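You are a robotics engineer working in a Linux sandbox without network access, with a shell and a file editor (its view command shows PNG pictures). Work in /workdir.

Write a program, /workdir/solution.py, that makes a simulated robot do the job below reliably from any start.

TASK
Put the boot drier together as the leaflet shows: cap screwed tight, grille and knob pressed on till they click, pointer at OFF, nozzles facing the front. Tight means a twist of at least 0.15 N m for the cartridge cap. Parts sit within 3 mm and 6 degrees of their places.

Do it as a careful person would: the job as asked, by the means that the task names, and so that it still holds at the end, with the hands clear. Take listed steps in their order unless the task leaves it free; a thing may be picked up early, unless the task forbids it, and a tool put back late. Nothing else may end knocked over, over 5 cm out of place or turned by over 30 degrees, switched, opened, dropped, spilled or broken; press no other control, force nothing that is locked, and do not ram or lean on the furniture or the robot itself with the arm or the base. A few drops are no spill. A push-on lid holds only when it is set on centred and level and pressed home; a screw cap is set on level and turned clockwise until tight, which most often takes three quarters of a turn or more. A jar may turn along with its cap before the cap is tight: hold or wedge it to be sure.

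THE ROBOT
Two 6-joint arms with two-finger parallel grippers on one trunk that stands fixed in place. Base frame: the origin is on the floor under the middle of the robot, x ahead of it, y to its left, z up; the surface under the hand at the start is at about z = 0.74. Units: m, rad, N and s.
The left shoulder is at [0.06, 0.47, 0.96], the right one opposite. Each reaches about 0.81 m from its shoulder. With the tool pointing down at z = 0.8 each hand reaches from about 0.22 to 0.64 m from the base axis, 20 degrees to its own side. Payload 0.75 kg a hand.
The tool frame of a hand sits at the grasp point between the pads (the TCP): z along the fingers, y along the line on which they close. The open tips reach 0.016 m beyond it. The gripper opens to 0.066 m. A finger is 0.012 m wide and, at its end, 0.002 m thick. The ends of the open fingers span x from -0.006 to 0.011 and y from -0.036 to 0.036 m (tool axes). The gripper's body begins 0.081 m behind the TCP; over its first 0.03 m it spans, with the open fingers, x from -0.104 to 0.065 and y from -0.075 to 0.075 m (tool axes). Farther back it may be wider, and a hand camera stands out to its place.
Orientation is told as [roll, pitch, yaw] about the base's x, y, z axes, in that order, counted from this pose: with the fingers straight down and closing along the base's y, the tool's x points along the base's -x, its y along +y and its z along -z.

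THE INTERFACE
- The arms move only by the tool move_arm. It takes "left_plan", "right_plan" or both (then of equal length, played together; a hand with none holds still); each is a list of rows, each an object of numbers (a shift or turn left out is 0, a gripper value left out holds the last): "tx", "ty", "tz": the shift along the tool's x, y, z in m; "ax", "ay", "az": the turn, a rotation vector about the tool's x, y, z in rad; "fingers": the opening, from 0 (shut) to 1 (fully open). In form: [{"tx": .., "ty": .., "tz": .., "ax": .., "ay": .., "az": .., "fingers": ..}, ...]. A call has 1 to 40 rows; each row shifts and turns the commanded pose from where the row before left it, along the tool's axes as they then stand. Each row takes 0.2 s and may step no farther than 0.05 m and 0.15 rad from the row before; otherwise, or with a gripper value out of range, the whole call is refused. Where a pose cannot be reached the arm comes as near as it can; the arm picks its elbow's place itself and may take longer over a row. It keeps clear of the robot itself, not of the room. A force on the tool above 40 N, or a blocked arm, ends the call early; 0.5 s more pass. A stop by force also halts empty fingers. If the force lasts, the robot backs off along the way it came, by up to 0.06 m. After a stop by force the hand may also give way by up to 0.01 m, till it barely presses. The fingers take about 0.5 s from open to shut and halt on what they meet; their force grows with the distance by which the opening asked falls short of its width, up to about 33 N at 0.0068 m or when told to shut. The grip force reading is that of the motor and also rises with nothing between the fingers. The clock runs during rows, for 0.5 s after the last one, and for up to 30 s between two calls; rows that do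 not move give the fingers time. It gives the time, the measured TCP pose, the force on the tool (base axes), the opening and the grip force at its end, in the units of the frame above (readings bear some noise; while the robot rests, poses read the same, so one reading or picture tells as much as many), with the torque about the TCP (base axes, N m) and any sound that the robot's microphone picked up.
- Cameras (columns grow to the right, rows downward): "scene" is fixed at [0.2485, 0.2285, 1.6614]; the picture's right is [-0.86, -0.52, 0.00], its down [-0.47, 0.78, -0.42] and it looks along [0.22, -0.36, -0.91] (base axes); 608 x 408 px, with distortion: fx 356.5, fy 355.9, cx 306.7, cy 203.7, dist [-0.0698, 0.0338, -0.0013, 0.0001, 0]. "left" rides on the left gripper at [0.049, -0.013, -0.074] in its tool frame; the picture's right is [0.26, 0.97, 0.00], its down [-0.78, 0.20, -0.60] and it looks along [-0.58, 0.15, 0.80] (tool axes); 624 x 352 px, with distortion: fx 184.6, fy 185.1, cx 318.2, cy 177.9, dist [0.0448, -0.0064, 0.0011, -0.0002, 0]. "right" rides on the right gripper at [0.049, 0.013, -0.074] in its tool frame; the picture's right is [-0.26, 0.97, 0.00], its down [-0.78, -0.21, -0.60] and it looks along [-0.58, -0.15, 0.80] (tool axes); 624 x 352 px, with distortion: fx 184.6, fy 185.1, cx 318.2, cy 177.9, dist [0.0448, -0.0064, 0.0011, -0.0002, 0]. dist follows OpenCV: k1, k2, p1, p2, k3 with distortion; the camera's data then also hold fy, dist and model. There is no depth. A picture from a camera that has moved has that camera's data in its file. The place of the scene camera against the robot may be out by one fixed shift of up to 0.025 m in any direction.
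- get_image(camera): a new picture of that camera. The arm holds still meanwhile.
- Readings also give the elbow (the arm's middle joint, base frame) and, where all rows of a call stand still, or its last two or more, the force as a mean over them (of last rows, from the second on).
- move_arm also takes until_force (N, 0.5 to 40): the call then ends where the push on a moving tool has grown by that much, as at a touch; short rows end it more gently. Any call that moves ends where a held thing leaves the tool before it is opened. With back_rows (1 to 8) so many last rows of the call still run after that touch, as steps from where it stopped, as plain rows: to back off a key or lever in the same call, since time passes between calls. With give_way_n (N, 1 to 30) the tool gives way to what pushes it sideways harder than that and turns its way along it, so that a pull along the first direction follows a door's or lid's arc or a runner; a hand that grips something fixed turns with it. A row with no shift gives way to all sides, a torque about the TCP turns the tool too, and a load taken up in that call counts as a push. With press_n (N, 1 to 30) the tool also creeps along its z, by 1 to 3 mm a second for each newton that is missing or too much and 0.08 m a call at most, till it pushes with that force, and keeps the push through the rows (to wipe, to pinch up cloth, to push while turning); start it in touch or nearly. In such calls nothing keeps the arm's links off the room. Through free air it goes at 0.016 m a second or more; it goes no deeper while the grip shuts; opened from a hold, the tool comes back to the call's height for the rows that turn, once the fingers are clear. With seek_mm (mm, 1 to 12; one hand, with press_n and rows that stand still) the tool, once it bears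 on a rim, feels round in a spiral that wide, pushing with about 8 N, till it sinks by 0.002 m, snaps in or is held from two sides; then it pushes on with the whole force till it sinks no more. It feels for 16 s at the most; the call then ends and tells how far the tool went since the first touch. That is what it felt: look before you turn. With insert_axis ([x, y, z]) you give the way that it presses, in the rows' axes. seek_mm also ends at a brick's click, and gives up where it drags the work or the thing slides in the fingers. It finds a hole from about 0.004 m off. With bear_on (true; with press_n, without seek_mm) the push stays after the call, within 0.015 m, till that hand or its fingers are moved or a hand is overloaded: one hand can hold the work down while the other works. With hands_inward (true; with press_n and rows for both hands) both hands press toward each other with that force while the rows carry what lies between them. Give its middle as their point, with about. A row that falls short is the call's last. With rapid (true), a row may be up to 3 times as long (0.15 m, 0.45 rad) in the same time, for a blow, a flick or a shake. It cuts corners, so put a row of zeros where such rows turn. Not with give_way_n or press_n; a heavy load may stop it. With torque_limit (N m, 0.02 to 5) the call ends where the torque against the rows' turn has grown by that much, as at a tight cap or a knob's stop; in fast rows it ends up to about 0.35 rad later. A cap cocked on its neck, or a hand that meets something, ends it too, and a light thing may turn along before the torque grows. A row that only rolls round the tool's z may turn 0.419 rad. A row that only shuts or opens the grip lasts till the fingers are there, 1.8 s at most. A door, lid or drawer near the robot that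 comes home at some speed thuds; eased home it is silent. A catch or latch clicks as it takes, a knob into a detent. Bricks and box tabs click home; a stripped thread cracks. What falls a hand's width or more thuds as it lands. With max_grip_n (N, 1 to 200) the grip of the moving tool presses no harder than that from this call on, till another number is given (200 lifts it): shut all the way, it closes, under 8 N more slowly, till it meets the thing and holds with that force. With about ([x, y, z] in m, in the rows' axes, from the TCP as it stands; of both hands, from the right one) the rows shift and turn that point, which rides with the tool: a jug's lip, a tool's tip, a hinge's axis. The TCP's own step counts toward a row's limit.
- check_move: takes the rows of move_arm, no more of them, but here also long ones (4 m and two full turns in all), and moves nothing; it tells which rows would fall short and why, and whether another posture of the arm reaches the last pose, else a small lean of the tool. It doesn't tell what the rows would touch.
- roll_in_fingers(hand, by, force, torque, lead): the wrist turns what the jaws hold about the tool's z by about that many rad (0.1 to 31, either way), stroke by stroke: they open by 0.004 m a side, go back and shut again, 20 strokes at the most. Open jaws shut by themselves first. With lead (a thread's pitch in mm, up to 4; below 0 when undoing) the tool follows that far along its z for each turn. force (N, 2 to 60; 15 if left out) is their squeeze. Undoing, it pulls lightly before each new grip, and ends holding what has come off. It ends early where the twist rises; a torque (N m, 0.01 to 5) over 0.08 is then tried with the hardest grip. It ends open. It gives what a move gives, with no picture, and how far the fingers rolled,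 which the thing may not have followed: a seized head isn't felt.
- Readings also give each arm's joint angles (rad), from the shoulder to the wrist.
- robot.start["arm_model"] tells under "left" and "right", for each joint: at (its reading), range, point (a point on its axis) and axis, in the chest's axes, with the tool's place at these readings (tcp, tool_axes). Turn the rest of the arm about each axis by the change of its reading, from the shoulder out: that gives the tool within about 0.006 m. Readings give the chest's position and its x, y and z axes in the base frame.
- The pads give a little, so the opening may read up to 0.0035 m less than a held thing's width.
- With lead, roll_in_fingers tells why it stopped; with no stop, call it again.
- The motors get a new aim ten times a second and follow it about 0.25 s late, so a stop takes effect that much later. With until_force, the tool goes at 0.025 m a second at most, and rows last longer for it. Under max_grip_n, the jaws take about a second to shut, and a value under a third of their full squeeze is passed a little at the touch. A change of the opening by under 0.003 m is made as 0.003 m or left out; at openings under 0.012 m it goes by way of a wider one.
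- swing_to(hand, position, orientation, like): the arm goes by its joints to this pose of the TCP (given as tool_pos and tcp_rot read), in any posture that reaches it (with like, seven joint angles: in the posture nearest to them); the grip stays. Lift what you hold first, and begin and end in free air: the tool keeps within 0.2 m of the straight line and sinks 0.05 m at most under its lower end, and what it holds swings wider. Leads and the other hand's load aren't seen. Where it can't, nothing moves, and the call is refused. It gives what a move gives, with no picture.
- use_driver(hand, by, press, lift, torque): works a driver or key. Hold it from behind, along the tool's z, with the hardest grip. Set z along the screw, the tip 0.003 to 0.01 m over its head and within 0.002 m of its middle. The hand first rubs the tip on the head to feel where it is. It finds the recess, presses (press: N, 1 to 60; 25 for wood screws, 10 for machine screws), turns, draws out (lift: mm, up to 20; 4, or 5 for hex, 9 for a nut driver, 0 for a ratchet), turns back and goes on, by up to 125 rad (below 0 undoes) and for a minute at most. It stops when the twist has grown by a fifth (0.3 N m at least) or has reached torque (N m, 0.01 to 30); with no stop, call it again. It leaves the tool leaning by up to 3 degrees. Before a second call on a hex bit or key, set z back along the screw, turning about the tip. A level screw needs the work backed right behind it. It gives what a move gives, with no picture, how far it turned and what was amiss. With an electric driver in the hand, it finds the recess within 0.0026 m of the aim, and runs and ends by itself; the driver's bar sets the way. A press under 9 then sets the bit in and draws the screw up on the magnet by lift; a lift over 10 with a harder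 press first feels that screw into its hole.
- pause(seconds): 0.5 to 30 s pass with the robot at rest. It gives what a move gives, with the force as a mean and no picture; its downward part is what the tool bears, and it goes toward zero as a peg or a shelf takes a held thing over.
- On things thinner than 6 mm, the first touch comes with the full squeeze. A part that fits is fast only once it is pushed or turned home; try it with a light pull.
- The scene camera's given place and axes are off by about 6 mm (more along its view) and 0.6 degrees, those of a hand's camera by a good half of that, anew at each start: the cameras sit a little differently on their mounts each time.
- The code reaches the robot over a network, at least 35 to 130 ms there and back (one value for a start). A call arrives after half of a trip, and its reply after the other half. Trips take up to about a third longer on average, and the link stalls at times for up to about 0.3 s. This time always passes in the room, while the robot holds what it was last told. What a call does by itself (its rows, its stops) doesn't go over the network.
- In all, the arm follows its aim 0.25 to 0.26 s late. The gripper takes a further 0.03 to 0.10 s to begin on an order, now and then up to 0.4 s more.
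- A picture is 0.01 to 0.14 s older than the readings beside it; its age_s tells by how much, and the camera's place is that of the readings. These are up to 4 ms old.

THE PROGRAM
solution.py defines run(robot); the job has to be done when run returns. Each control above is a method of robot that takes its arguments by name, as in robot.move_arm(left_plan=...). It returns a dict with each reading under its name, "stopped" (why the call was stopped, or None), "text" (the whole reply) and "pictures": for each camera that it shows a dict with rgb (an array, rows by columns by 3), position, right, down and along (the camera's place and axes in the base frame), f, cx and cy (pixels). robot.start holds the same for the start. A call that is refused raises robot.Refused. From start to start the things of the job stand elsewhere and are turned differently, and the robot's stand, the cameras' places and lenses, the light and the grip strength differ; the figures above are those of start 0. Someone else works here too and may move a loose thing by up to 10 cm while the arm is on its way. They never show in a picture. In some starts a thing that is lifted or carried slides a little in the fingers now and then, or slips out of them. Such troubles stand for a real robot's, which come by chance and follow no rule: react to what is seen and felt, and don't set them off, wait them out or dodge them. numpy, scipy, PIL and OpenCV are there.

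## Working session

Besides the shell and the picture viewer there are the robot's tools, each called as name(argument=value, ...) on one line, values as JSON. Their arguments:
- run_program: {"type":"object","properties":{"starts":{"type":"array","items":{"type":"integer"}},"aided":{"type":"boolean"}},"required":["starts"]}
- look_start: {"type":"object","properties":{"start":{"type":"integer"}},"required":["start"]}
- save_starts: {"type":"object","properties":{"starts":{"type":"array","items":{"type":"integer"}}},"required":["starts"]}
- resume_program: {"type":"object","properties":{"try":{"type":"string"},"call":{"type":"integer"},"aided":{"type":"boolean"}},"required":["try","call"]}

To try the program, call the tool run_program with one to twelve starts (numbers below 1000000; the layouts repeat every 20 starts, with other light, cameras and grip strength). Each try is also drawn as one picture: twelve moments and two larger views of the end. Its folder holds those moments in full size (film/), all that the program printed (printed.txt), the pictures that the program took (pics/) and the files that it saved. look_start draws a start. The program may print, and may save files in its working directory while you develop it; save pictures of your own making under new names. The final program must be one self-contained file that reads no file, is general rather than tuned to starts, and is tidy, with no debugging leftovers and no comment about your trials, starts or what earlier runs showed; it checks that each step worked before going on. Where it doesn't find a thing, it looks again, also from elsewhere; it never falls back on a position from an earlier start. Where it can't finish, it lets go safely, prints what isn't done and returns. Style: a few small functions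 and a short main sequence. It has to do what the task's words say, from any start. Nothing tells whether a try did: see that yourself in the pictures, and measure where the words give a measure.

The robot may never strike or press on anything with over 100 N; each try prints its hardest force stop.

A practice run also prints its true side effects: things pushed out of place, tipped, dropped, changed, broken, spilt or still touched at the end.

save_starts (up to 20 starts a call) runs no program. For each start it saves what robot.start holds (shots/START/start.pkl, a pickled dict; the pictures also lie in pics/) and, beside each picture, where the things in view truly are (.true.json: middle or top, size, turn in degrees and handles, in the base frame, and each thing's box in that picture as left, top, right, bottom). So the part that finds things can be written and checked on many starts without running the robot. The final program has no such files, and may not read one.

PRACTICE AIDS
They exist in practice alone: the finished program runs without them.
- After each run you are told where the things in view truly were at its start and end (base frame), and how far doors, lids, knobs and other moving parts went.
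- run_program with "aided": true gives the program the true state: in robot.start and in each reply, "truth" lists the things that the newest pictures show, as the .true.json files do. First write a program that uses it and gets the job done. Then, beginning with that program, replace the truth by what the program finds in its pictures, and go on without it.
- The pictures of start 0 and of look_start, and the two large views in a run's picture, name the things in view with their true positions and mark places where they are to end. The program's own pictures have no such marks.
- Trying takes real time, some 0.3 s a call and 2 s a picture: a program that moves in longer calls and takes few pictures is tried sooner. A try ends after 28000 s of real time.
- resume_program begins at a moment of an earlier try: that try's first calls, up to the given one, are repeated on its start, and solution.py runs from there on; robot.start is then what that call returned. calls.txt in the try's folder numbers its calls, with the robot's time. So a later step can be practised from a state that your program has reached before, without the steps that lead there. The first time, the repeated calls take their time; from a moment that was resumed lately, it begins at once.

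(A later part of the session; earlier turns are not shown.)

View /workdir/v319.png

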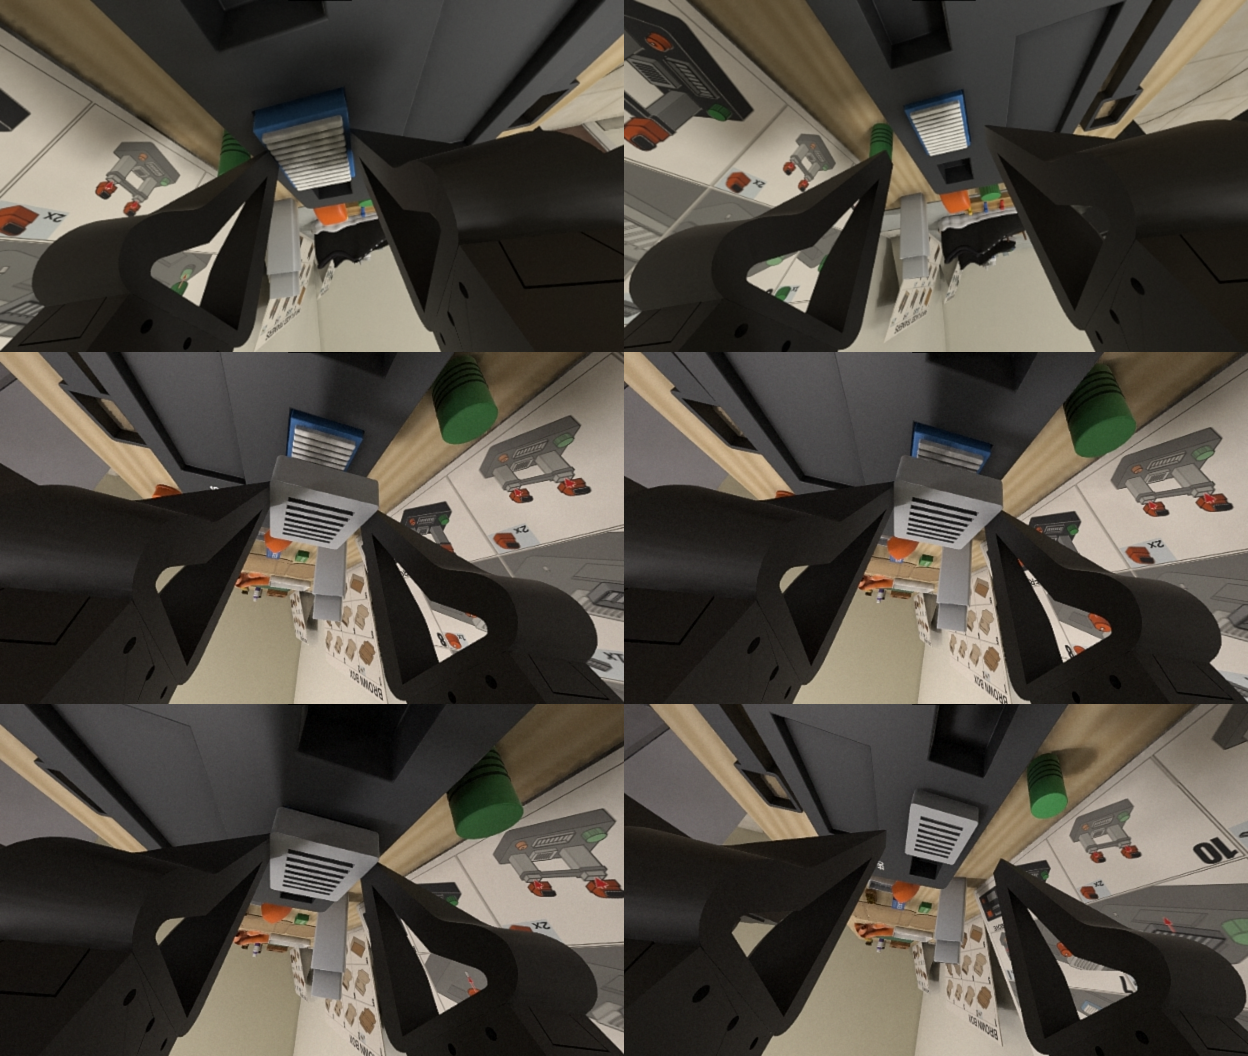

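View /workdir/runs/043_start319/film.png

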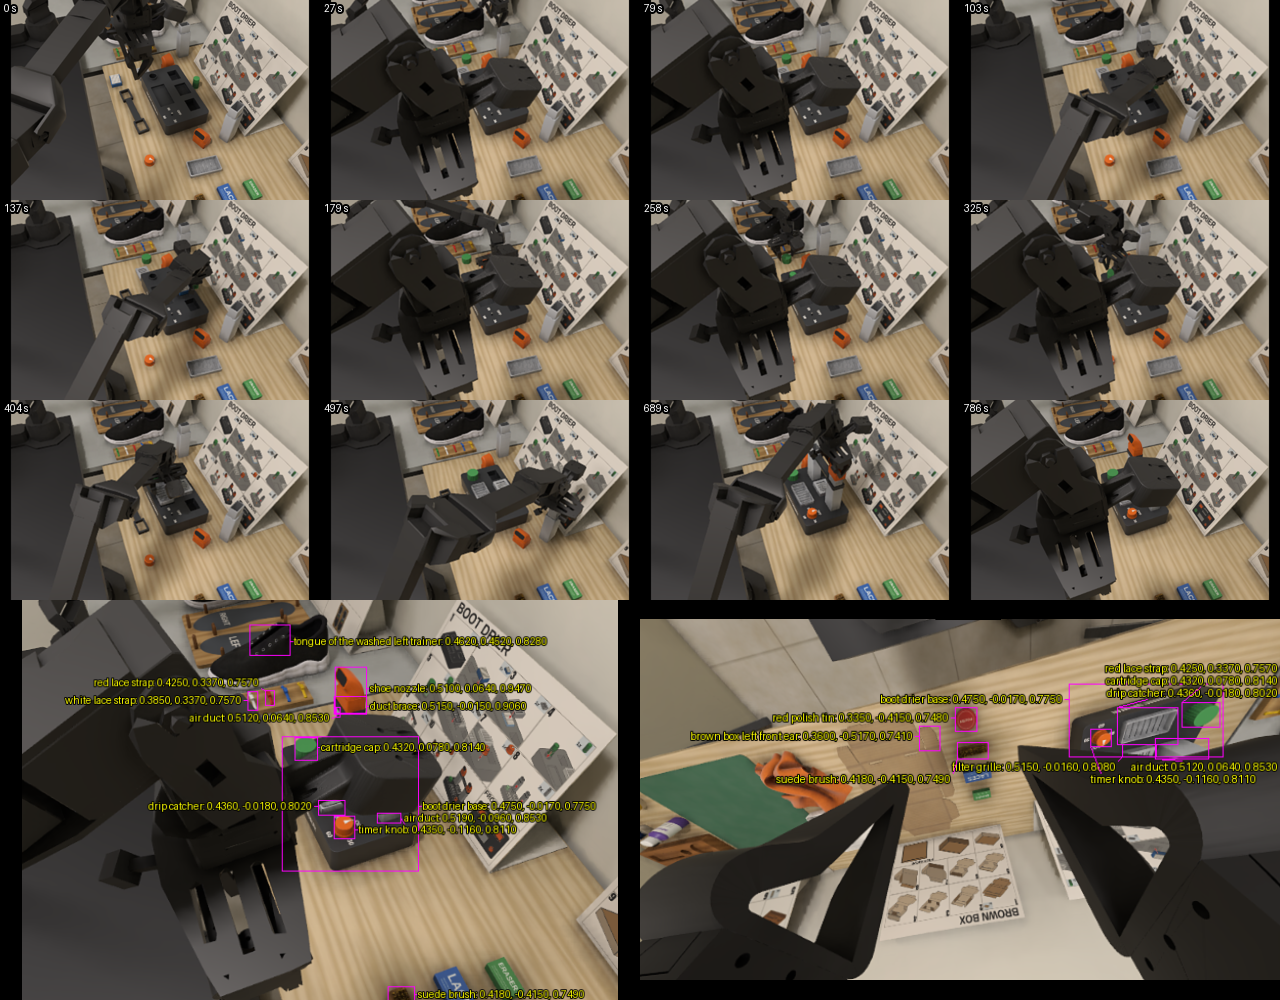

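```bash
cd /workdir && cat runs/043_start312/printed.txt && wc -l src/* solution.py && ls runs/043_start312/pics | grep png | tail -40 | tr '\n' ' ' && tail -5 runs/043_start312/calls.txt
```

```text
Trying again: the knob is no longer where it was
Trying again: the air duct is not in the fingers
Stopped: there is no way to get the air duct to its place
Not done: air duct, brace, shoe nozzle, shoe nozzle
    82 src/a_geo.py
   139 src/b_shapes.py
   200 src/c_view.py
    42 src/d_kin.py
   162 src/e_arm.py
   157 src/f_parts.py
   313 src/g_plan.py
   224 src/h_find.py
   483 src/i_job.py
  1774 solution.py
  3576 total
147_left.png 149_left.png 187_left.png 192_right.png 194_right.png 196_right.png 198_right.png 204_right.png 206_right.png 217_right.png 221_right.png 223_right.png 229_right.png 232_right.png 235_right.png 240_right.png 242_right.png 244_right.png 246_right.png 253_right.png 255_right.png 263_right.png 266_right.png 272_right.png 282_right.png 286_left.png 289_left.png 291_left.png 293_left.png 298_left.png 300_left.png 304_left.png 309_left.png 313_right.png 315_right.png 317_right.png 319_right.png 329_right.png 332_right.png 335_right.png 290 585.1 s get_image
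291 591.0 s move_arm
292 591.9 s move_arm
293 592.0 s get_image
294 625.3 s move_arm
```

```bash
cd /workdir && cat src/f_parts.py
```

```text
# ---------------------------------------------------------------- the parts and their places (mm)

ROUND = 24  # turns at which a round part is tried


def lying(shape, R):
    """The pose in which a shape, turned by R, lies on the bench with its middle over the origin."""
    points = shape.triangles.reshape(-1, 3) @ R.T
    return pose(-np.r_[(points.min(0) + points.max(0))[:2] / 2, points[:, 2].min()], R)


def upright(T):
    return T[2, 2] > 0.9


class Part:
    """A part: its looks, its place on the drier, how it can be held, and where it is now.

    place is x, y and the height of its foot; it meets its neighbour depth above that. It looks
    the same at so many turns. A grip is: the direction in which the jaws close (degrees from the
    part's y), the width there, the fingertips' place (to the side, ahead, up), and its cost.
    falls are the ways it can tip over: about which axis, and by how many degrees.
    """

    def __init__(self, name, shape, size, place, depth, turns, grips, falls, fastening=None):
        self.name, self.shape, self.turns, self.grips = name, shape, turns, grips
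        self.size, self.place, self.depth = np.array(size) * MM, pose(np.array(place) * MM), depth * MM
        self.rests = [np.eye(4)] + [lying(shape, rot(axis, angle * DEG)) for axis, angle in falls]
        self.fastening, self.pose, self.lost_at = fastening, None, None
        self.fitted, self.amiss, self.failed = False, False, []  # amiss: fast on the drier, but not right
        steps = [np.linspace(-s / 2, s / 2, int(s / 0.02) + 2) for s in self.size]
        self.corners = lattice(*steps) + UP * self.size[2] / 2

    def yaws(self, rest):
        """The turns, some 6 mm apart at its ends, at which the part looks different when it rests so."""
        reach = max(np.abs(apply(rest, self.corners)[:, :2]).max(), 28 * MM)
        return np.arange(0, 2 * np.pi / (self.turns if abs(rest[2, 2]) > 0.9 else 1), 6 * MM / reach)

    def middle(self, T):
        return apply(T, UP * self.size[2] / 2)

    def lose(self):
        self.pose, self.lost_at, self.fitted = None, self.pose[:3, 3], False


def across(angle, width, height, aside=0, cost=0):
    """Grips whose fingertips are up to aside from the part's middle."""
    return [(angle, width, (x, 0, height), cost) for x in np.unique(np.linspace(-aside, aside, 5))]


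def all_round(width, *place):
    return [(angle, width, place, 0) for angle in range(0, 180, 360 // ROUND)]


def parts_in_order():
    duct_grips = across(0, 27.5, 140) + across(90, 41.6, 140)
    for height, cost in ((110, 0), (75, 2), (40, 3)):
        duct_grips += across(0, 36, height, cost=cost) + across(90, 50, height, cost=cost)
    nozzle_grips = (across(90, 49.5, 12) + across(90, 46.5, 36, cost=1.5) + across(90, 44.5, 51, cost=2.5)
                    + across(0, 35, 19, cost=3))
    flat_falls, duct_falls = [(1, 90), (0, 180)], list(itertools.product((0, 1), range(45, 136, 15)))
    return [
        Part("filter", FILTER, (56, 42, 20), (0, 40.1, 50), 10, 2,
             across(0, 42, 14, 12) + across(90, 56, 14, 10, cost=1), flat_falls),
        Part("grille", GRILLE, (65, 51, 15), (0, 40.1, 60.3), 7, 2, across(0, 51, 8, 15), flat_falls, "click"),
        Part("cartridge", CARTRIDGE, (25, 25, 50), (*NECK, 30), 40, ROUND,
             all_round(25, 0, 0, 44) + across(90, 25, 30), [(0, 90), (0, 180)]),
        Part("cap", CAP, (42, 42, 27), (*NECK, 60.5), 9.5, ROUND, all_round(42, -2, 0, 17),
             [(0, 90), (0, 180)], "screw"),
        Part("drip catcher", CATCHER, (100, 50, 18), (0, -40, 53.5), 6.5, 2, across(0, 50, 13, 25), flat_falls),
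        Part("knob", KNOB, (32, 32, 20), (*SHAFT, 61), 9, 1, all_round(31.5, 0, 0, 10),
             [(0, -97), (0, 180)], "click"),
        *[Part("air duct", DUCT, (50, 36, 159), (x, 40.1, 34), 26, 2, duct_grips, duct_falls) for x in (-80, 80)],
        Part("brace", BRACE, (214, 40, 14), (0, 40.1, 159), 34, 2,
             across(0, 21.5, 7, 30) + [(90, 5, (0, end, 7), 2) for end in (104.4, -104.4)], []),
        *[Part("shoe nozzle", NOZZLE, (50, 44, 69), (x, 40.1, 172), 21, 1, nozzle_grips,
               [(0, 84), (0, -95), (1, 95), (1, -95)]) for x in (-80, 80)]]


def block(T, size, foot=(0, 0, 0)):
    """A box of that size, standing on the point foot of the frame T."""
    return inv(T @ pose(np.add(foot, UP * size[2] / 2))), np.divide(size, 2)


def boxes(*blocks):
    return tuple(map(np.array, zip(*blocks)))


class Scene:
    """Where everything is believed to be."""

    def __init__(self):
        self.drier, self.leaflet, self.stand = np.eye(4), flat(0, 0.13), flat(0, -0.2)
        self.parts, self.front, self.sides = parts_in_order(), np.inf, (-0.33, 0.35)

    def mark_area(self):
        """Trusts the bench to reach as far as the foremost thing, and to be free a little beside the outermost."""
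        feet = np.concatenate([apply(part.pose, part.corners) for part in self.others()] + [[[0, -0.08, 0]]])
        self.front = min(self.front, apply(inv(self.stand), feet)[:, 1].min())
        self.sides = min(self.sides[0], feet[:, 0].min() - 25 * MM), max(self.sides[1], feet[:, 0].max() + 25 * MM)

    def behind_front(self, points):
        return apply(inv(self.stand), points)[:, 1] - self.front

    def others(self, *without):
        return [part for part in self.parts if part.pose is not None and part not in without]

    def loose(self, *without):
        return [part for part in self.others(*without) if not (part.fitted or part.amiss)]

    def blocks(self, *without):
        """Boxes to keep clear of. Beside the work area, unknown things are allowed for."""
        here, leaning, (left, right) = np.eye(4), pose(R=rot(0, -20 * DEG)), self.sides
        found = [block(here, (3, 3, 1), (0, 0, -1)), block(self.stand, (3, 1, 0.07), (0, -0.5, 0)),
                 block(here, (2, 3, 0.03), (left - 1, 0, 0)), block(here, (2, 3, 0.13), (left - 1.07, 0, 0)),
                 block(here, (2, 3, 0.025), (right + 1, 0, 0)), block(here, (3, 1, 0.5), (0, 0.86, 0)),
                 block(flat(0.72, 0.25) @ leaning, (1, 0.1, 0.305), (0, 0.05, 0)),
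                 block(self.leaflet @ leaning, (0.42, 0.1, 0.305), (0, 0.05, 0)),
                 block(self.drier, (0.27, 0.16, TOP)),
                 block(self.drier, (0.028, 0.028, 0.07), np.r_[NECK, 0] * MM),
                 block(self.drier, (0.006, 0.006, 0.07), np.r_[SHAFT, 0] * MM)]
        found += [block(part.pose, part.size) for part in self.others(*without)]
        for part in self.parts:
            if part.lost_at is not None:
                found.append(block(flat(*part.lost_at[:2]), part.size + [0.22, 0.22, min(part.lost_at[2], TOP)]))
        return boxes(*found)

    def assembly(self):
        """The shape of the drier with all that is on it so far."""
        return Shape(BASE.piece(np.eye(4)), *[part.shape.piece(part.place) for part in self.parts if part.fitted])

    def elbow_room(self, places, *without):
        """How far each place on the bench is from the drier, the leaflet and the other parts."""
        found = [block(self.drier, (0.27, 0.16, 1)), block(self.leaflet, (0.42, 0.3, 1), (0, 0.15, 0)),
                 block(self.stand, (3, 1, 1), (0, -0.5, 0))]
        found += [block(part.pose, part.size) for part in self.others(*without)]
        return np.min([norm(np.maximum(np.abs(apply(frame, places)) - half, 0)) for frame, half in found], 0)

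    def ground(self, places):
        """The height of the bench, the deck or the part that is under each place."""
        things = [(self.drier, np.array([0.27, 0.16, TOP]))] + [(part.pose, part.size) for part in self.others()]
        return np.max([(np.abs(apply(inv(T), places)) < size / 2)[:, :2].all(1) * upright(T) * (T[2, 3] + size[2])
                       for T, size in things], 0)

    def screens(self, *without, fitted=True):
        """Triangles that may hide things from a camera; with or without the drier and what is on it."""
        return np.concatenate([apply(self.drier, DECK) if fitted else NO_TRIANGLES] + [
            apply(part.pose, part.shape.triangles) for part in self.others(*without) if fitted or not part.fitted])

    def move_drier(self, T):
        self.drier = T
        for part in self.parts:
            part.pose = T @ part.place if part.fitted else part.pose


DECK = Shape(skin([oblong(268, 158, 0, 12), oblong(268, 158, 59, 12)], [RIDGE] * 2)).triangles
```

```bash
cd /workdir && cat src/g_plan.py
```

```text
# ---------------------------------------------------------------- planning

TIP = np.array([2.0, 0, 13]) * MM  # where the fingers pinch, in the tool frame
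LEANS = np.array([0, 8, -8, 15, -15, 22, -22, 28, -28, 35, -35, 42, 50]) * DEG  # positive: the camera's side is low
REACH = 0.582  # of the wrist from the shoulder, on the way
STANDOFF = 70 * MM
STROKE = 180 * DEG  # of the wrist, in screwing
STAND = np.array([0.187, 0.842])  # x and z within which the robot keeps its hands off its own stand
NO_POINTS = np.zeros((0, 3))


def cloud(*cuts, layers=12):
    """Points on a solid that is given by its cuts (z, x0, x1, y0, y1), in layers so many mm apart."""
    points = []
    for a, b in zip(cuts, cuts[1:]):
        for z, x0, x1, y0, y1 in np.linspace(a, b, int(abs(b[0] - a[0]) / layers) + 2):
            layer = lattice(*(np.linspace(u, v, int((v - u) / 12) + 2) for u, v in ((x0, x1), (y0, y1))), [z])
            points.append(layer[np.isin(layer[:, 0], (x0, x1)) | np.isin(layer[:, 1], (y0, y1)) | (z == cuts[0][0])])
    return np.concatenate(points) * MM


FINGER = np.concatenate([cloud((16.7, -2.5, 7, 0, 3), (-28, -19, 22, 4.5, 21), layers=4),
                         cloud((-28, -19, 22, 4.5, 21), (-42, -24, 27, 5.5, 25), (-53, -27, 27, 7, 26),
                               (-77, -20, 17, 7, 28))])
BODY = np.concatenate([
    cloud((-77, -26, 13, -75, 75), (-106, -26, 13, -75, 75)),
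    cloud((-94, -92, -80, -22, 22), (-118, -104, -26, -22, 22), (-140, -80, -60, -22, 22)),
    cloud((-71, 48, 58, -24, 24), (-84, 14, 66, -24, 24), (-96, 14, 58, -24, 24)),
    cloud((-115, -28, 22, -20, 20), (-150, -32, 32, -32, 32), (-215, -36, 36, -36, 36))])


def gaps(points, blocks):
    """Each point's distance to the nearest of the boxes."""
    frames, halves = blocks
    middle = points.mean(0)
    near = norm(np.maximum(np.abs(frames[:, :3] @ np.r_[middle, 1]) - halves, 0)) < norm(points - middle).max() + 0.04
    beyond = np.abs(frames[near, :3, :3] @ points.T + frames[near, :3, 3:]) - halves[near, :, None]
    distance = np.sqrt((np.maximum(beyond, 0) ** 2).sum(1)) + np.minimum(beyond.max(1), 0)
    return distance.min(0, initial=0.04)


def room(arm, q, blocks, opening, load=NO_POINTS):
    """How far the hand with its forearm, and the fingers with their load, are from the boxes."""
    T, finger = arm.tool(q), FINGER + [0, opening / 2, 0]
    fingers = np.concatenate([finger, finger * [1, -1, 1]])
    forearm = np.linspace(apply(T, -UP * HAND), apply(arm.mount, elbow_at(q)), 10)
    stand = (apply(arm.shoulder @ forward(q), np.concatenate([fingers, BODY]))[:, ::2] - STAND).max(1).min()
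    return (min(gaps(apply(T, BODY), blocks).min(), gaps(forearm, (blocks[0], blocks[1] + 0.035)).min()),
            min(gaps(apply(T, np.concatenate([fingers, load])), blocks).min(), stand))


def strain(q):
    """How awkward a posture is."""
    if q[2] < 0.6 or q[4] < 0.35 or abs(q[3]) > 1.4 or (q < LIMITS[0] + 0.08).any() or (q > LIMITS[1] - 0.08).any():
        return np.inf
    return 0.6 * max(0.0, (0.95 - q[2]) / 0.35) ** 2 + max(0.0, 0.8 - q[4]) + 0.3 * max(0.0, abs(q[5]) - 2)


def on_drier(T):
    return upright(T) and T[2, 3] > TOP / 4


def backed(T, distance=STANDOFF):
    return T @ pose(-UP * distance)


def lifted(q, rise):
    """The posture with the hand higher, drawn in as far as the arm's reach needs."""
    T = forward(q)
    wrist = T[:3, 3] - HAND * T[:3, 2]
    z = min(wrist[2] + rise, 0.45)
    reach = np.clip(norm(wrist) - 0.1 * rise, REACH, REACH + 0.01)
    share = min(1.0, np.sqrt(reach ** 2 - z ** 2) / norm(wrist[:2]))
    return inverse(pose(np.r_[wrist[:2] * share, z] - wrist) @ T)


def route(arm, start, end, blocks, opening, load=NO_POINTS):
    """A path between two postures that keeps clear of the boxes, or None."""
    def corners(q):
        return apply(arm.tool(q), np.array([[0, 0, 0.015], [-0.1, 0, -0.1], [0.06, 0, -0.08]]))

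    def clear(qa, qb):
        for q in between(qa, qb, 15 * MM, 0.1):
            needed = np.min([gap + 0.1 * norm(corners(q) - at).max() for gap, at in ends], 0).clip(None, 20 * MM)
            if q[4] < 0.2 or (room(arm, q, blocks, opening, load) < needed).any():
                return False
        return True

    def vias(q):
        found = [(0, q)]
        for rise in (0.03, 0.06, 0.1, 0.15, 0.2, 0.25, 0.3):
            if clear(q, lifted(q, rise)):
                found.append((rise, lifted(q, rise)))
        return found

    ends = [(np.minimum(gap, 0.5 * gap) - 3 * MM, corners(q)) for q in (start, end)
            for gap in [np.array(room(arm, q, blocks, opening, load))]]
    if clear(start, end):
        return [end]
    pairs = sorted(itertools.product(vias(start), vias(end)), key=lambda pair: pair[0][0] + pair[1][0])
    for (_, up), (_, down) in pairs:
        if clear(up, down):
            return [up, down, end]
    for (_, up), (_, down) in pairs[::-1][:8]:
        middle = (up + down) / 2 * [1, 0, 0, 0, 0, 1] + [0, -0.4, 1.6, 0, 1.9, 0]
        if clear(up, middle) and clear(middle, down):
            return [up, middle, down, end]


class Grip:
    """A way to hold a part that rests so and is to rest so after: the tool's pose in its frame, and the opening."""

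    def __init__(self, angle, width, place, cost, lean, spare, rest=np.eye(4), after=np.eye(4)):
        aside, ahead, height = place
        self.width, self.lean, self.open = width, lean, min(width + spare, WIDE)
        self.pinch = flat(0, 0, angle * DEG) @ pose((aside, ahead, height + 4 * MM * np.sin(abs(lean)) * rest[2, 2]))
        self.pose = self.pinch @ pose(R=rot(1, -lean) @ DOWN) @ pose(-TIP)
        self.tilts = np.arccos(np.clip(-(rest @ self.pose)[2, 2], -1, 1)), abs(abs(lean) - np.arccos(after[2, 2]))
        lever = np.cross((rest @ self.pinch)[:3, 3], (rest @ self.pinch)[:3, 1])[2]
        self.cost = cost + np.square(self.tilts) @ [2.3, 1] + (lever / 0.03) ** 2 + 1.5 * (spare < 10 * MM)
        self.desc = 'angle %d w %.0f h %.0f aside %.0f ahead %.0f lean %.0f open %.0f' % (angle, width / MM, height / MM, aside / MM, ahead / MM, lean / DEG, self.open / MM)  #D


def level(T):
    """Whether a tool at T comes from above, with its jaws level."""
    return abs(T[2, 1]) < 0.2 and T[2, 2] < -0.4


def grips_for(part, rest, after):
    """All ways to hold the part that rests so and is to rest so after, the plainest first."""
    itself, leans = boxes(block(np.eye(4), part.size)), LEANS if upright(rest) else span(150 * DEG, 10 * DEG)
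    grips = [Grip(angle + flip, width * MM, np.multiply(place, MM), cost, lean, spare * MM, rest, after)
             for angle, width, place, cost in part.grips for flip in (0, 180) for lean in leans for spare in (16, 8)]
    return sorted((grip for grip in grips if level(rest @ grip.pose) and max(grip.tilts) < 62 * DEG
                   and gaps(apply(grip.pose, BODY), itself).min() > 6 * MM), key=lambda grip: grip.cost)


class Carry:
    """One move of a part: which arm, how it holds it, and the part's pose at the end."""

    def __init__(self, cost=np.inf, part=None, arm=None, grip=None, goal=None):
        self.cost, self.part, self.arm, self.grip, self.goal = cost, part, arm, grip, goal


class Planner:
    """Finds ways to move one part among the others, from where it is or from start, to rest as in after."""

    def __init__(self, arms, scene, part, *ignored, start=None, after=np.eye(4)):
        self.arms, self.scene, self.part, self.after = arms, scene, part, after
        self.start, self.blocks, self.known = part.pose if start is None else start, scene.blocks(part, *ignored), {}
        self.grips = grips_for(part, np.eye(4) if upright(self.start) else lying(part.shape, self.start[:3, :3]), after)

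    def rate(self, arm, T, opening, rise, taking=False):
        """How awkward it is to leave the part with the tool at T, or to take it, which needs more room."""
        key = arm.hand, opening, rise, taking, np.rint(T * 1e5).astype(int).tobytes()
            poses = [backed(T, gap) for gap in np.linspace(0, STANDOFF, 5)] + [raised(T, rise)]
            postures = [arm.joints(P) for P in poses]
            cost, tight = max(map(strain, postures)), 0
            for q in postures:
                if cost < np.inf:
                    body, fingers = np.array(room(arm, q, self.blocks, opening)) / MM
                    cost = cost if body > 5 and fingers > (-3 if taking else -1) else np.inf
                    tight = max(tight, 1 - body / 30, 2 - body / 10, taking * max(0.7 - fingers / 8, 1 - fingers / 3))
            self.known[key] = cost + 2 * tight ** 2

    def taking(self, arm, grip, start):
        T = start @ grip.pose
        failures = sum(hand == arm.hand and norm(untwist(inv(tried) @ T) * [5, 5, 5, 1, 1, 1]) < 0.12
                       for hand, tried in self.part.failed)
        return self.rate(arm, T, grip.open, 20 * MM, taking=True) + 2 * failures

    def leaving(self, arm, grip, goal):
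        """The cost of the best of the turns at which the part looks the same, and its pose."""
        screwing = self.part.fastening == "screw" and on_drier(goal)
        if screwing and grip.lean:
            return np.inf, goal
        turns = ROUND if self.part.shape is KNOB and not upright(goal) else self.part.turns
        rated, opening, rise = [(np.inf, goal)], grip.width + 8 * MM, self.part.depth + 25 * MM
        for T in (goal @ flat(0, 0, 2 * np.pi * k / turns) for k in range(turns)):
            if level(T @ grip.pose):
                rated.append((max(self.rate(arm, T @ flat(0, 0, turn) @ grip.pose, opening, rise)
                                  for turn in span(STROKE / 2 * screwing, STROKE / 4)), T))
        return min(rated, key=lambda pair: pair[0])

    def pressing(self):
        """The arm and the grip with which shut fingertips get over the part's middle most upright."""
        grips = [Grip(angle, 0, (0, 0, self.part.size[2] + 8 * MM), 0, lean, 0)
                 for angle in range(0, 360, 15) for lean in LEANS]
        return min(itertools.product(self.arms, grips), key=lambda pair: 3 * pair[1].cost + self.rate(
            pair[0], self.start @ pair[1].pose, WIDE, 30 * MM))

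    def passable(self, arm, grip, start, goal):
        ends = (raised(start, 20 * MM), raised(goal, self.part.depth + 25 * MM))
        return route(arm, *(arm.joints(T @ grip.pose) for T in ends), self.blocks,
                     grip.width, apply(inv(grip.pose), self.part.corners))

    def direct(self, start, goal, most=np.inf, choices=None):
        """The best single carry from start to goal that costs less than most."""
        best = Carry(most)
        for grip, arm in choices or itertools.product(self.grips, self.arms):
            cost = grip.cost + (self.taking(arm, grip, start) if grip.cost < best.cost else 0)
            if cost < best.cost:
                more, T = self.leaving(arm, grip, goal)
                if cost + more < best.cost and self.passable(arm, grip, start, T):
                    best = Carry(cost + more, self.part, arm, grip, T)
        return best if best.arm else Carry()

    def free_spots(self, shun=()):
        """Free places of the bench, the roomiest first, away from the points to shun."""
        points = lattice(span(0.28, 0.02), span(0.2, 0.02), [0.0])
        free = np.minimum(self.scene.elbow_room(points, self.part), -apply(inv(self.scene.leaflet), points)[:, 1])
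        free[self.scene.behind_front(points) < 15 * MM] = 0
        for point in shun:
            free[norm(points[:, :2] - point) < 0.16] = 0
        for _ in range(12):
            spot = points[free.argmax()]
            free[norm(points - spot) < 0.05] = 0
            yield pose(spot)

    def free_poses(self, shun=()):
        """Poses in which the part fits on the free places."""
        yaws = np.arange(0, 360 / (self.part.turns if upright(self.after) else 1), 22.5) * DEG
        for spot, yaw in itertools.product(self.free_spots(shun), yaws):
            T = spot @ flat(0, 0, yaw) @ self.after
            corners = apply(T, self.part.corners).clip((-1, -1, 20 * MM))
            if gaps(corners, self.blocks).min() > 12 * MM and self.scene.behind_front(corners).min() > -10 * MM:
                yield T

    def best_few(self, rate):
        """The cheapest pairs of a grip and an arm by that rating, with their costs; some for each arm."""
        few = []
        for arm in self.arms:
            rated = sorted(((grip.cost + rate(arm, grip), grip, arm) for grip in self.grips), key=lambda r: r[0])
            few += [r for r in rated[:16] if r[0] < np.inf]
        return sorted(few, key=lambda r: r[0])

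    def pickups(self):
        return self.best_few(lambda arm, grip: self.taking(arm, grip, self.start))

    def ends(self, goal):
        """The best ways to take the part where it is, and to leave it at the goal."""
        return self.pickups(), self.best_few(lambda arm, grip: self.leaving(arm, grip, goal)[0])

    def asides(self, shun=()):
        """The carries to free places away from the points to shun, the best first."""
        firsts = [(grip, arm) for _, grip, arm in self.pickups()]
        carries = [self.direct(self.start, T, np.inf, firsts) for T in self.free_poses(shun) if firsts]
        return sorted((carry for carry in carries if carry.arm), key=lambda carry: carry.cost)

    def stopover(self, goal, most=np.inf):
        """The first of two carries to the goal by way of a free place, if both cost less than most."""
        best = Carry(most)
        firsts, seconds = ([(grip, arm) for _, grip, arm in few] for few in self.ends(goal))
        for T in self.free_poses() if firsts and seconds else []:
            second = self.direct(T, goal, best.cost, seconds)
            first = self.direct(self.start, T, best.cost - second.cost, firsts) if second.arm else Carry()
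            if first.arm:
                best = Carry(first.cost + second.cost, self.part, first.arm, first.grip, first.goal)
        return best if best.arm else Carry()


def cheapest(carries):
    return min(carries, key=lambda carry: carry.cost, default=Carry())


def making_room(arms, scene, part, place):
    """The best move for one of the loose parts that keep the hand from this part or from its place."""
    def cost_without(others):
        pairs = itertools.product(*Planner(arms, scene, part, *others).ends(place))
        return min((a[0] + b[0] + 3 * (a[2] is not b[2]) for a, b in pairs), default=99)

    ends = np.array([part.pose[:2, 3], place[:2, 3]])
    near = [other for other in scene.loose(part) if norm(ends - other.pose[:2, 3]).min() < 0.15]
    least = cost_without(near)
    for other in list(near):
        if cost_without(set(near) - {other}) < least + 1:
            near.remove(other)
    return cheapest(carry for other in near for carry in Planner(arms, scene, other).asides(ends))


def righting(arms, scene, part):
    """The best move for a fallen part: a quarter turn up, else to a better start, else a neighbour out of the way."""
    def moves(start, rise):
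        return [carry for rest in part.rests if abs(rest[2, 2] - round(start[2, 2]) - rise) < 0.15
                for carry in Planner(arms, scene, part, start=start, after=rest).asides()[:60]]

    for rise in (1, 0):
        for carry in moves(part.pose, rise):
            if upright(carry.goal) or moves(carry.goal, 1):
                return carry
    middle = part.middle(part.pose)[:2]
    near = [other for other in scene.loose(part) if upright(other.pose) and norm(other.pose[:2, 3] - middle) < 0.15]
    return cheapest(carry for other in near for carry in Planner(arms, scene, other).asides([middle]))


def next_carry(arms, scene, parts):
    """The best next move for one of these like parts: to its place, to a better start, or making room."""
    for part in parts:
        if not upright(part.pose):
            return righting(arms, scene, part)
    places = [scene.drier @ part.place for part in parts]
    options = list(itertools.product([Planner(arms, scene, part) for part in parts], places))
    best = cheapest(planner.direct(planner.start, goal) for planner, goal in options)
    for planner, goal in options:
        if best.cost > 2.5:
            best = cheapest([best, planner.stopover(goal, best.cost - 0.5)])
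    for part, place in zip(parts, places):
        if best.cost > 5:
            best = cheapest([best, making_room(arms, scene, part, place)])
    return best
```

```bash
cd /workdir && sed -n 1,260p src/i_job.py
```

```text
# ---------------------------------------------------------------- getting about and looking

def travel(arm, scene, q):
    """Takes the hand, and what it holds, to the posture q by a clear way."""
    load = apply(arm.held, arm.part.corners) if arm.part else NO_POINTS
    path = route(arm, arm.q, q, scene.blocks(arm.part), arm.opening, load)
    insist(arm, arm.follow(path) if path else "there is no clear way")


def insist(arm, stopped):
    """Makes sure that a move went through and that the hand still holds its part."""
    if arm.part and arm.opening < max(arm.grip.width - 5 * MM, 1.5 * MM):
        part, arm.part = arm.part, None
        part.pose = arm.tool() @ arm.held
        part.lose()
        raise Trouble("the " + part.name + " is not in the fingers")
    if stopped:
        raise Trouble("the " + arm.hand + " hand stopped: " + stopped)


def resting(arm):
    return np.array([-0.25 * arm.side, -0.55, 1.75, 0, 1.85, -0.25 * arm.side])


def make_way(arms, scene, busy=None):
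    for arm in arms:
        if arm is not busy and np.abs(arm.q - resting(arm)).max() > 0.15:
            travel(arm, scene, resting(arm))


def look_at(arms, scene, point, yaw):
    """A view of a point of the bench from about that direction; None if no hand gets there."""
    blocks = scene.blocks()
    for height, turn, lean, arm in itertools.product((0.17, 0.22, 0.28), (0, 30, -30, 55, -55), (0, 15, -15, 30),
                                                     sorted(arms, key=lambda arm: arm.side * point[0])):
        q = arm.joints(facing(*point[:2], yaw + turn, lean, height))
        if strain(q) < 1 and min(room(arm, q, blocks, WIDE)) > 25 * MM and route(arm, arm.q, q, blocks, arm.opening):
            try:
                make_way(arms, scene, arm)
                travel(arm, scene, q)
                arm.jaws(WIDE)
                return arm.look()
            except Trouble as trouble:
                print("Looking from elsewhere:", trouble)
                return None


def search(arms, scene, views):
    """Looks for the parts whose place is not known: where they were last, then all over the bench."""
    last = [part.lost_at * [1, 1, 0] for part in scene.parts if part.lost_at is not None]
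    everywhere = lattice(span(0.22, 0.22), (-0.11, 0.11), [0])
    for point in last + sorted(everywhere, key=lambda point: sum(norm(point - at) for at in last)):
        if all(part.pose is not None for part in scene.parts):
            return
        new = [view for view in (look_at(arms, scene, point, yaw) for yaw in (0, 80, -80)) if view]
        views = views[-12:] + new
        [SEARCH(view, arms, scene) for view in new]  #D
        if new:
            find_missing(views, scene)


def survey(arms, scene):
    """Calibrates both arms and finds the leaflet and the parts."""
    views = []
    for arm in arms:
        arm.follow([resting(arm)])
    for arm in arms:
        views += tour(arm)
        arm.follow([resting(arm)])
    front = np.mean([apply(arm.mount @ inv(arm.shoulder), [0.165, 0, BENCH]) for arm in arms], 0)
    scene.stand = flat(*front[:2], np.arctan2(*(arms[1].mount - arms[0].mount)[1::-1, 3]))
    scene.leaflet = find_leaflet(views, scene)
    find_missing(views, scene)
    search(arms, scene, views)
    scene.mark_area()


def pointed(view, part, T):
    """The part's pose T; for the knob, turned to where its pale pointer shows, if that is clearly elsewhere."""
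    poses = [T @ flat(0, 0, turn) for turn in np.arange(0, 360, 5) * DEG]
    points = np.array([apply(turned, POINTER) for turned in poses])
    if part.shape is not KNOB or not upright(T) or not view.sees(points.reshape(-1, 3)).all():
        return T
    pale = -view.lookup(view.hue().sum(2), points).mean(1)
    LOG('   pointer %d by %.2f' % (pale.argmax() * 5, pale.max() - pale[0]))  #D
    return poses[pale.argmax()] if pale.max() > pale[0] + 0.35 else T


def sight_part(view, scene, part, reach):
    """Corrects the part's pose by a close view; it is lost if the view doesn't show it there."""
    screens, middle = scene.screens(part), pose(np.r_[part.middle(part.pose)[:2], part.pose[2, 3]])
    turns = span(0 if part.turns == ROUND and upright(part.pose) else 8 * DEG, 4 * DEG)
    guesses = likely_poses([view], part.shape, [middle @ flat(0, 0, turn) @ inv(middle) @ part.pose for turn in turns],
                           lattice(span(reach, MM), span(reach, MM), [0]), screens, blur=1.2)
    tilt = 0.005 if upright(part.pose) and not on_drier(part.pose) else 0.03
    fit = best_fit(view, part.shape, guesses, [0.01, 0.01, MM, tilt, tilt, 0.2 if len(turns) > 1 else 1e-3], screens,
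                   pivot=inv(part.pose) @ middle)
    LOG('   sight %.2f %d' % (fit.score, fit.count), fm(inv(part.pose) @ fit.pose), pic=(view, part, fit.pose, 'sight'))  #D
    if fit.count > 25:
        if fit.score < 0.45:
            part.lose()
            raise Trouble("the " + part.name + " is no longer where it was")
        before, part.pose = part.pose, pointed(view, part, fit.pose)
        if abs(yaw_of(inv(before) @ part.pose)) > 25 * DEG:
            raise Trouble("the " + part.name + " points another way")


def sight_load(view, arm):
    """Corrects where the part sits in the fingers."""
    shape, T, pinch = arm.part.shape, arm.tool() @ arm.held, arm.grip.pinch
    spin = 0.15 if shape is KNOB else 0.02
    fit = Fit(view, shape, T, [1.5 * MM, 2 * MM, MM, 0.015, 0.015, spin], pivot=pinch, reaches=(6, 4, 3, 2, 2))
    tipped = [T @ pinch @ pose(R=rot(1, angle)) @ inv(pinch) for angle in span(20 * DEG, 5 * DEG)]
    slides = lattice(span(12 * MM, 1.5 * MM), [0], span(12 * MM, 1.5 * MM)) @ (T @ pinch)[:3, :3].T
    slid = best_fit(view, shape, likely_poses([view], shape, tipped, slides), [4 * MM, MM, 4 * MM, 0.02, 0.1, spin],
                    pivot=pinch)
    LOG('   held %.2f %d' % (fit.score, fit.count), fm(inv(T @ pinch) @ fit.pose @ pinch), 'slid %.2f %d' % (slid.score, slid.count), fm(inv(T @ pinch) @ slid.pose @ pinch), '!SLID' * (slid.score > fit.score + 0.06), pic=(view, arm.part, fit.pose, 'held'))  #D
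    arm.held = inv(arm.tool()) @ pointed(view, arm.part, (slid if slid.score > fit.score + 0.06 else fit).pose)


def sight_drier(view, scene, part, T):
    """The drier's pose by a close view, most exact at the place of the part, which is now at T."""
    about, shape = pose(part.place[:3, 3] + UP * part.depth), scene.assembly()
    screens = np.concatenate([apply(T, part.shape.triangles), scene.screens(part, fitted=False)])
    guesses = likely_poses([view], shape, [scene.drier], lattice(*[span(4 * MM, MM)] * 3), screens, blur=1.0)
    fit = best_fit(view, shape, [scene.drier] + guesses, [2 * MM] * 3 + [0.008] * 3, screens, pivot=about)
    LOG('   drier %.2f %d' % (fit.score, fit.count), fm(inv(scene.drier @ about) @ fit.pose @ about))  #D
    if fit.score < 0.5 and fit.count > 60:
        guesses = [scene.drier @ flat(0, 0, yaw) for yaw in span(12 * DEG, 2 * DEG)]
        likely = likely_poses([view], shape, guesses, lattice(span(0.1, 3 * MM), span(0.1, 3 * MM), [0]), screens)
        moved = best_fit(view, shape, likely, [0.01, 0.01, 2 * MM, 0.008, 0.008, 0.1], screens, pivot=about)
        LOG('   !drier moved? %.2f %d' % (moved.score, moved.count), fm(inv(scene.drier) @ moved.pose))  #D
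        if moved.score > fit.score + 0.15:
            fit = moved
            scene.move_drier(flat(*fit.pose[:2, 3], yaw_of(fit.pose)))
    return fit.pose


def offset_from_place(view, scene, part, place):
    """Finds a part near a place on the drier; gives its shifts and turns from that place."""
    home = sight_drier(view, scene, part, part.pose) @ place
    screens, shifts = scene.screens(part), lattice(*[span(6 * MM, 1.5 * MM)] * 2, span(part.depth + 2 * MM, 2 * MM))
    spin = 0.1 if part.turns < ROUND else 1e-3
    fit = Fit(view, part.shape, home, [MM] * 3 + [0.015, 0.015, spin], screens)
    other = best_fit(view, part.shape, likely_poses([view], part.shape, [home], shifts, screens) + [home],
                     [4 * MM] * 3 + [0.1, 0.1, spin], screens, reaches=(6, 4, 3, 2, 2))
    LOG('   after %.2f %d' % (fit.score, fit.count), fm(inv(home) @ fit.pose), 'other %.2f %d' % (other.score, other.count), fm(inv(home) @ other.pose), pic=(view, part, fit.pose, 'after'))  #D
    fit = other if other.score > fit.score + 0.1 else fit
    part.pose = pointed(view, part, fit.pose)
    return untwist(inv(home) @ part.pose) if fit.score > 0.45 and fit.count > 30 else np.full(6, np.inf)


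def in_place(arm, scene, part, high=0.0, turn=5 * DEG):
    """Whether the part is in its place, or that high above it; in doubt it looks again from farther off."""
    proud = (7 if part.shape is CARTRIDGE else 2.5) * MM  # only the cartridge's end shows, a poor gauge of height
    for again in (False, True):
        if again:
            arm.line(backed(arm.tool(), 25 * MM))
        off = offset_from_place(arm.look(), scene, part, raised(part.place, high))
        if norm(off[:2]) < 3 * MM and off[2] < proud and norm(off[3:5]) < 4.5 * DEG and abs(off[5]) < turn:
            return True
    return False


# ---------------------------------------------------------------- handling a part

def take(arm, scene, part, grip):
    """Closes in on the part in short steps, looking before each, then grips and lifts it."""
    arm.jaws(grip.open)
    travel(arm, scene, arm.joints(backed(part.pose @ grip.pose)))
    for gap, reach in ((52, 12), (34, 4), (16, 4), (0, 4)):
        sight_part(arm.look(), scene, part, reach * MM)
        T = backed(part.pose @ grip.pose, gap * MM)
        insist(arm, arm.line(T) if gap else arm.settle(T, backed(T, 10 * MM), (2.5 * MM, 2 * MM), TIP))
        LOG('   at', gap, arm.miss(T) * 1000)  #D
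    if norm(arm.miss(T, TIP)) > 6 * MM:
        raise Trouble("the hand doesn't get to the " + part.name)
    arm.jaws(0)
    LOG('   shut %.1f of %.1f' % (arm.opening / MM, grip.width / MM))  #D
    if not arm.holds(grip):
        arm.jaws(grip.open)
        part.lose()
        raise Trouble("the fingers missed the " + part.name)
    pinch = apply(inv(part.pose @ grip.pinch), apply(arm.tool(), TIP))
    centred = pose((part.pose @ grip.pinch)[:3, 1] * pinch[1]) @ part.pose
    arm.part, arm.grip, arm.held = part, grip, inv(arm.tool()) @ centred
    insist(arm, arm.line(raised(arm.tool(), 20 * MM + part.depth * on_drier(part.pose))))


def draw_back(arm):
    """Opens the fingers a little and draws them back."""
    arm.jaws(arm.grip.width + 12 * MM)
    arm.line(backed(arm.tool()))


def let_go(arm):
    arm.part.pose, arm.part = arm.tool() @ arm.held, None
    draw_back(arm)


def height(arm, seat):
    """How far the part's foot is above where it would be with the tool at seat."""
    return arm.miss(seat, arm.held[:3, 3])[2]


def lower(arm, seat):
    """Lowers the part till it bears on something."""
    if height(arm, seat) > 7 * MM:
        arm.line(raised(seat, 4 * MM), 4 * MM, touching=True)
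    arm.push(4, 4)
    LOG('   lower %.1f' % (height(arm, seat) / MM), arm.reply[arm.hand + '_wrist_force'])  #D
    insist(arm, None)


def set_down(arm, scene, goal):
    """Stands the part on the bench."""
    part = arm.part
    travel(arm, scene, arm.joints(raised(goal, 25 * MM) @ inv(arm.held)))
    sight_load(arm.look(), arm)
    T = goal @ inv(arm.held)
    insist(arm, arm.settle(raised(T, 7 * MM), raised(T, 17 * MM), (4 * MM, 3 * MM)))
    lower(arm, T)
    let_go(arm)
    part.pose = flat(*part.pose[:2, 3], yaw_of(part.pose @ inv(goal)), goal[2, 3]) @ pose(R=goal[:3, :3])
    sight_part(arm.look(), scene, part, 12 * MM)


def sight_seat(arm, scene):
    """The tool's pose with the held part home in its place, by a new look at both."""
    view, part = arm.look(), arm.part
    sight_load(view, arm)
    return sight_drier(view, scene, part, arm.tool() @ arm.held) @ part.place @ inv(arm.held)


def found_way_in(arm, scene, rim):
    """Lowers the part past the rim of its place, feeling round for the way; tells whether it got in."""
    arm.line(raised(rim, -6 * MM), 3 * MM, touching=True, until_force=22)
    LOG('   dip', arm.miss(rim, arm.held[:3, 3]) * 1000, arm.reply[arm.hand + '_wrist_force'])  #D
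    caught = height(arm, rim) > -2.5 * MM
    if caught:
        arm.push(8, seek_mm=4)
        LOG('   seek', arm.miss(rim, arm.held[:3, 3]) * 1000)  #D
    insist(arm, None)
    if caught and height(arm, rim) < -2.5 * MM:  # it may only have tipped on the rim
        off = untwist(inv(sight_seat(arm, scene) @ arm.held) @ arm.tool() @ arm.held)
        LOG('   seen in', fm(twist(off)))  #D
        return norm(off[:2]) < (2.5 if arm.part.fastening else 4.5) * MM and norm(off[3:5]) < 10 * DEG
    return height(arm, rim) < -2.5 * MM


def insert(arm, scene):
    """Brings the part over its place and feels it in; gives the tool's pose with the part home."""
    part = arm.part
    clear = part.depth + (23 if part.fastening == "screw" else 11) * MM
    travel(arm, scene, arm.joints(raised(scene.drier @ part.place, clear + 14 * MM) @ inv(arm.held)))
    seat = sight_seat(arm, scene)
    for _ in range(4):
        insist(arm, arm.line(raised(seat, clear)))
        seat = sight_seat(arm, scene)
```

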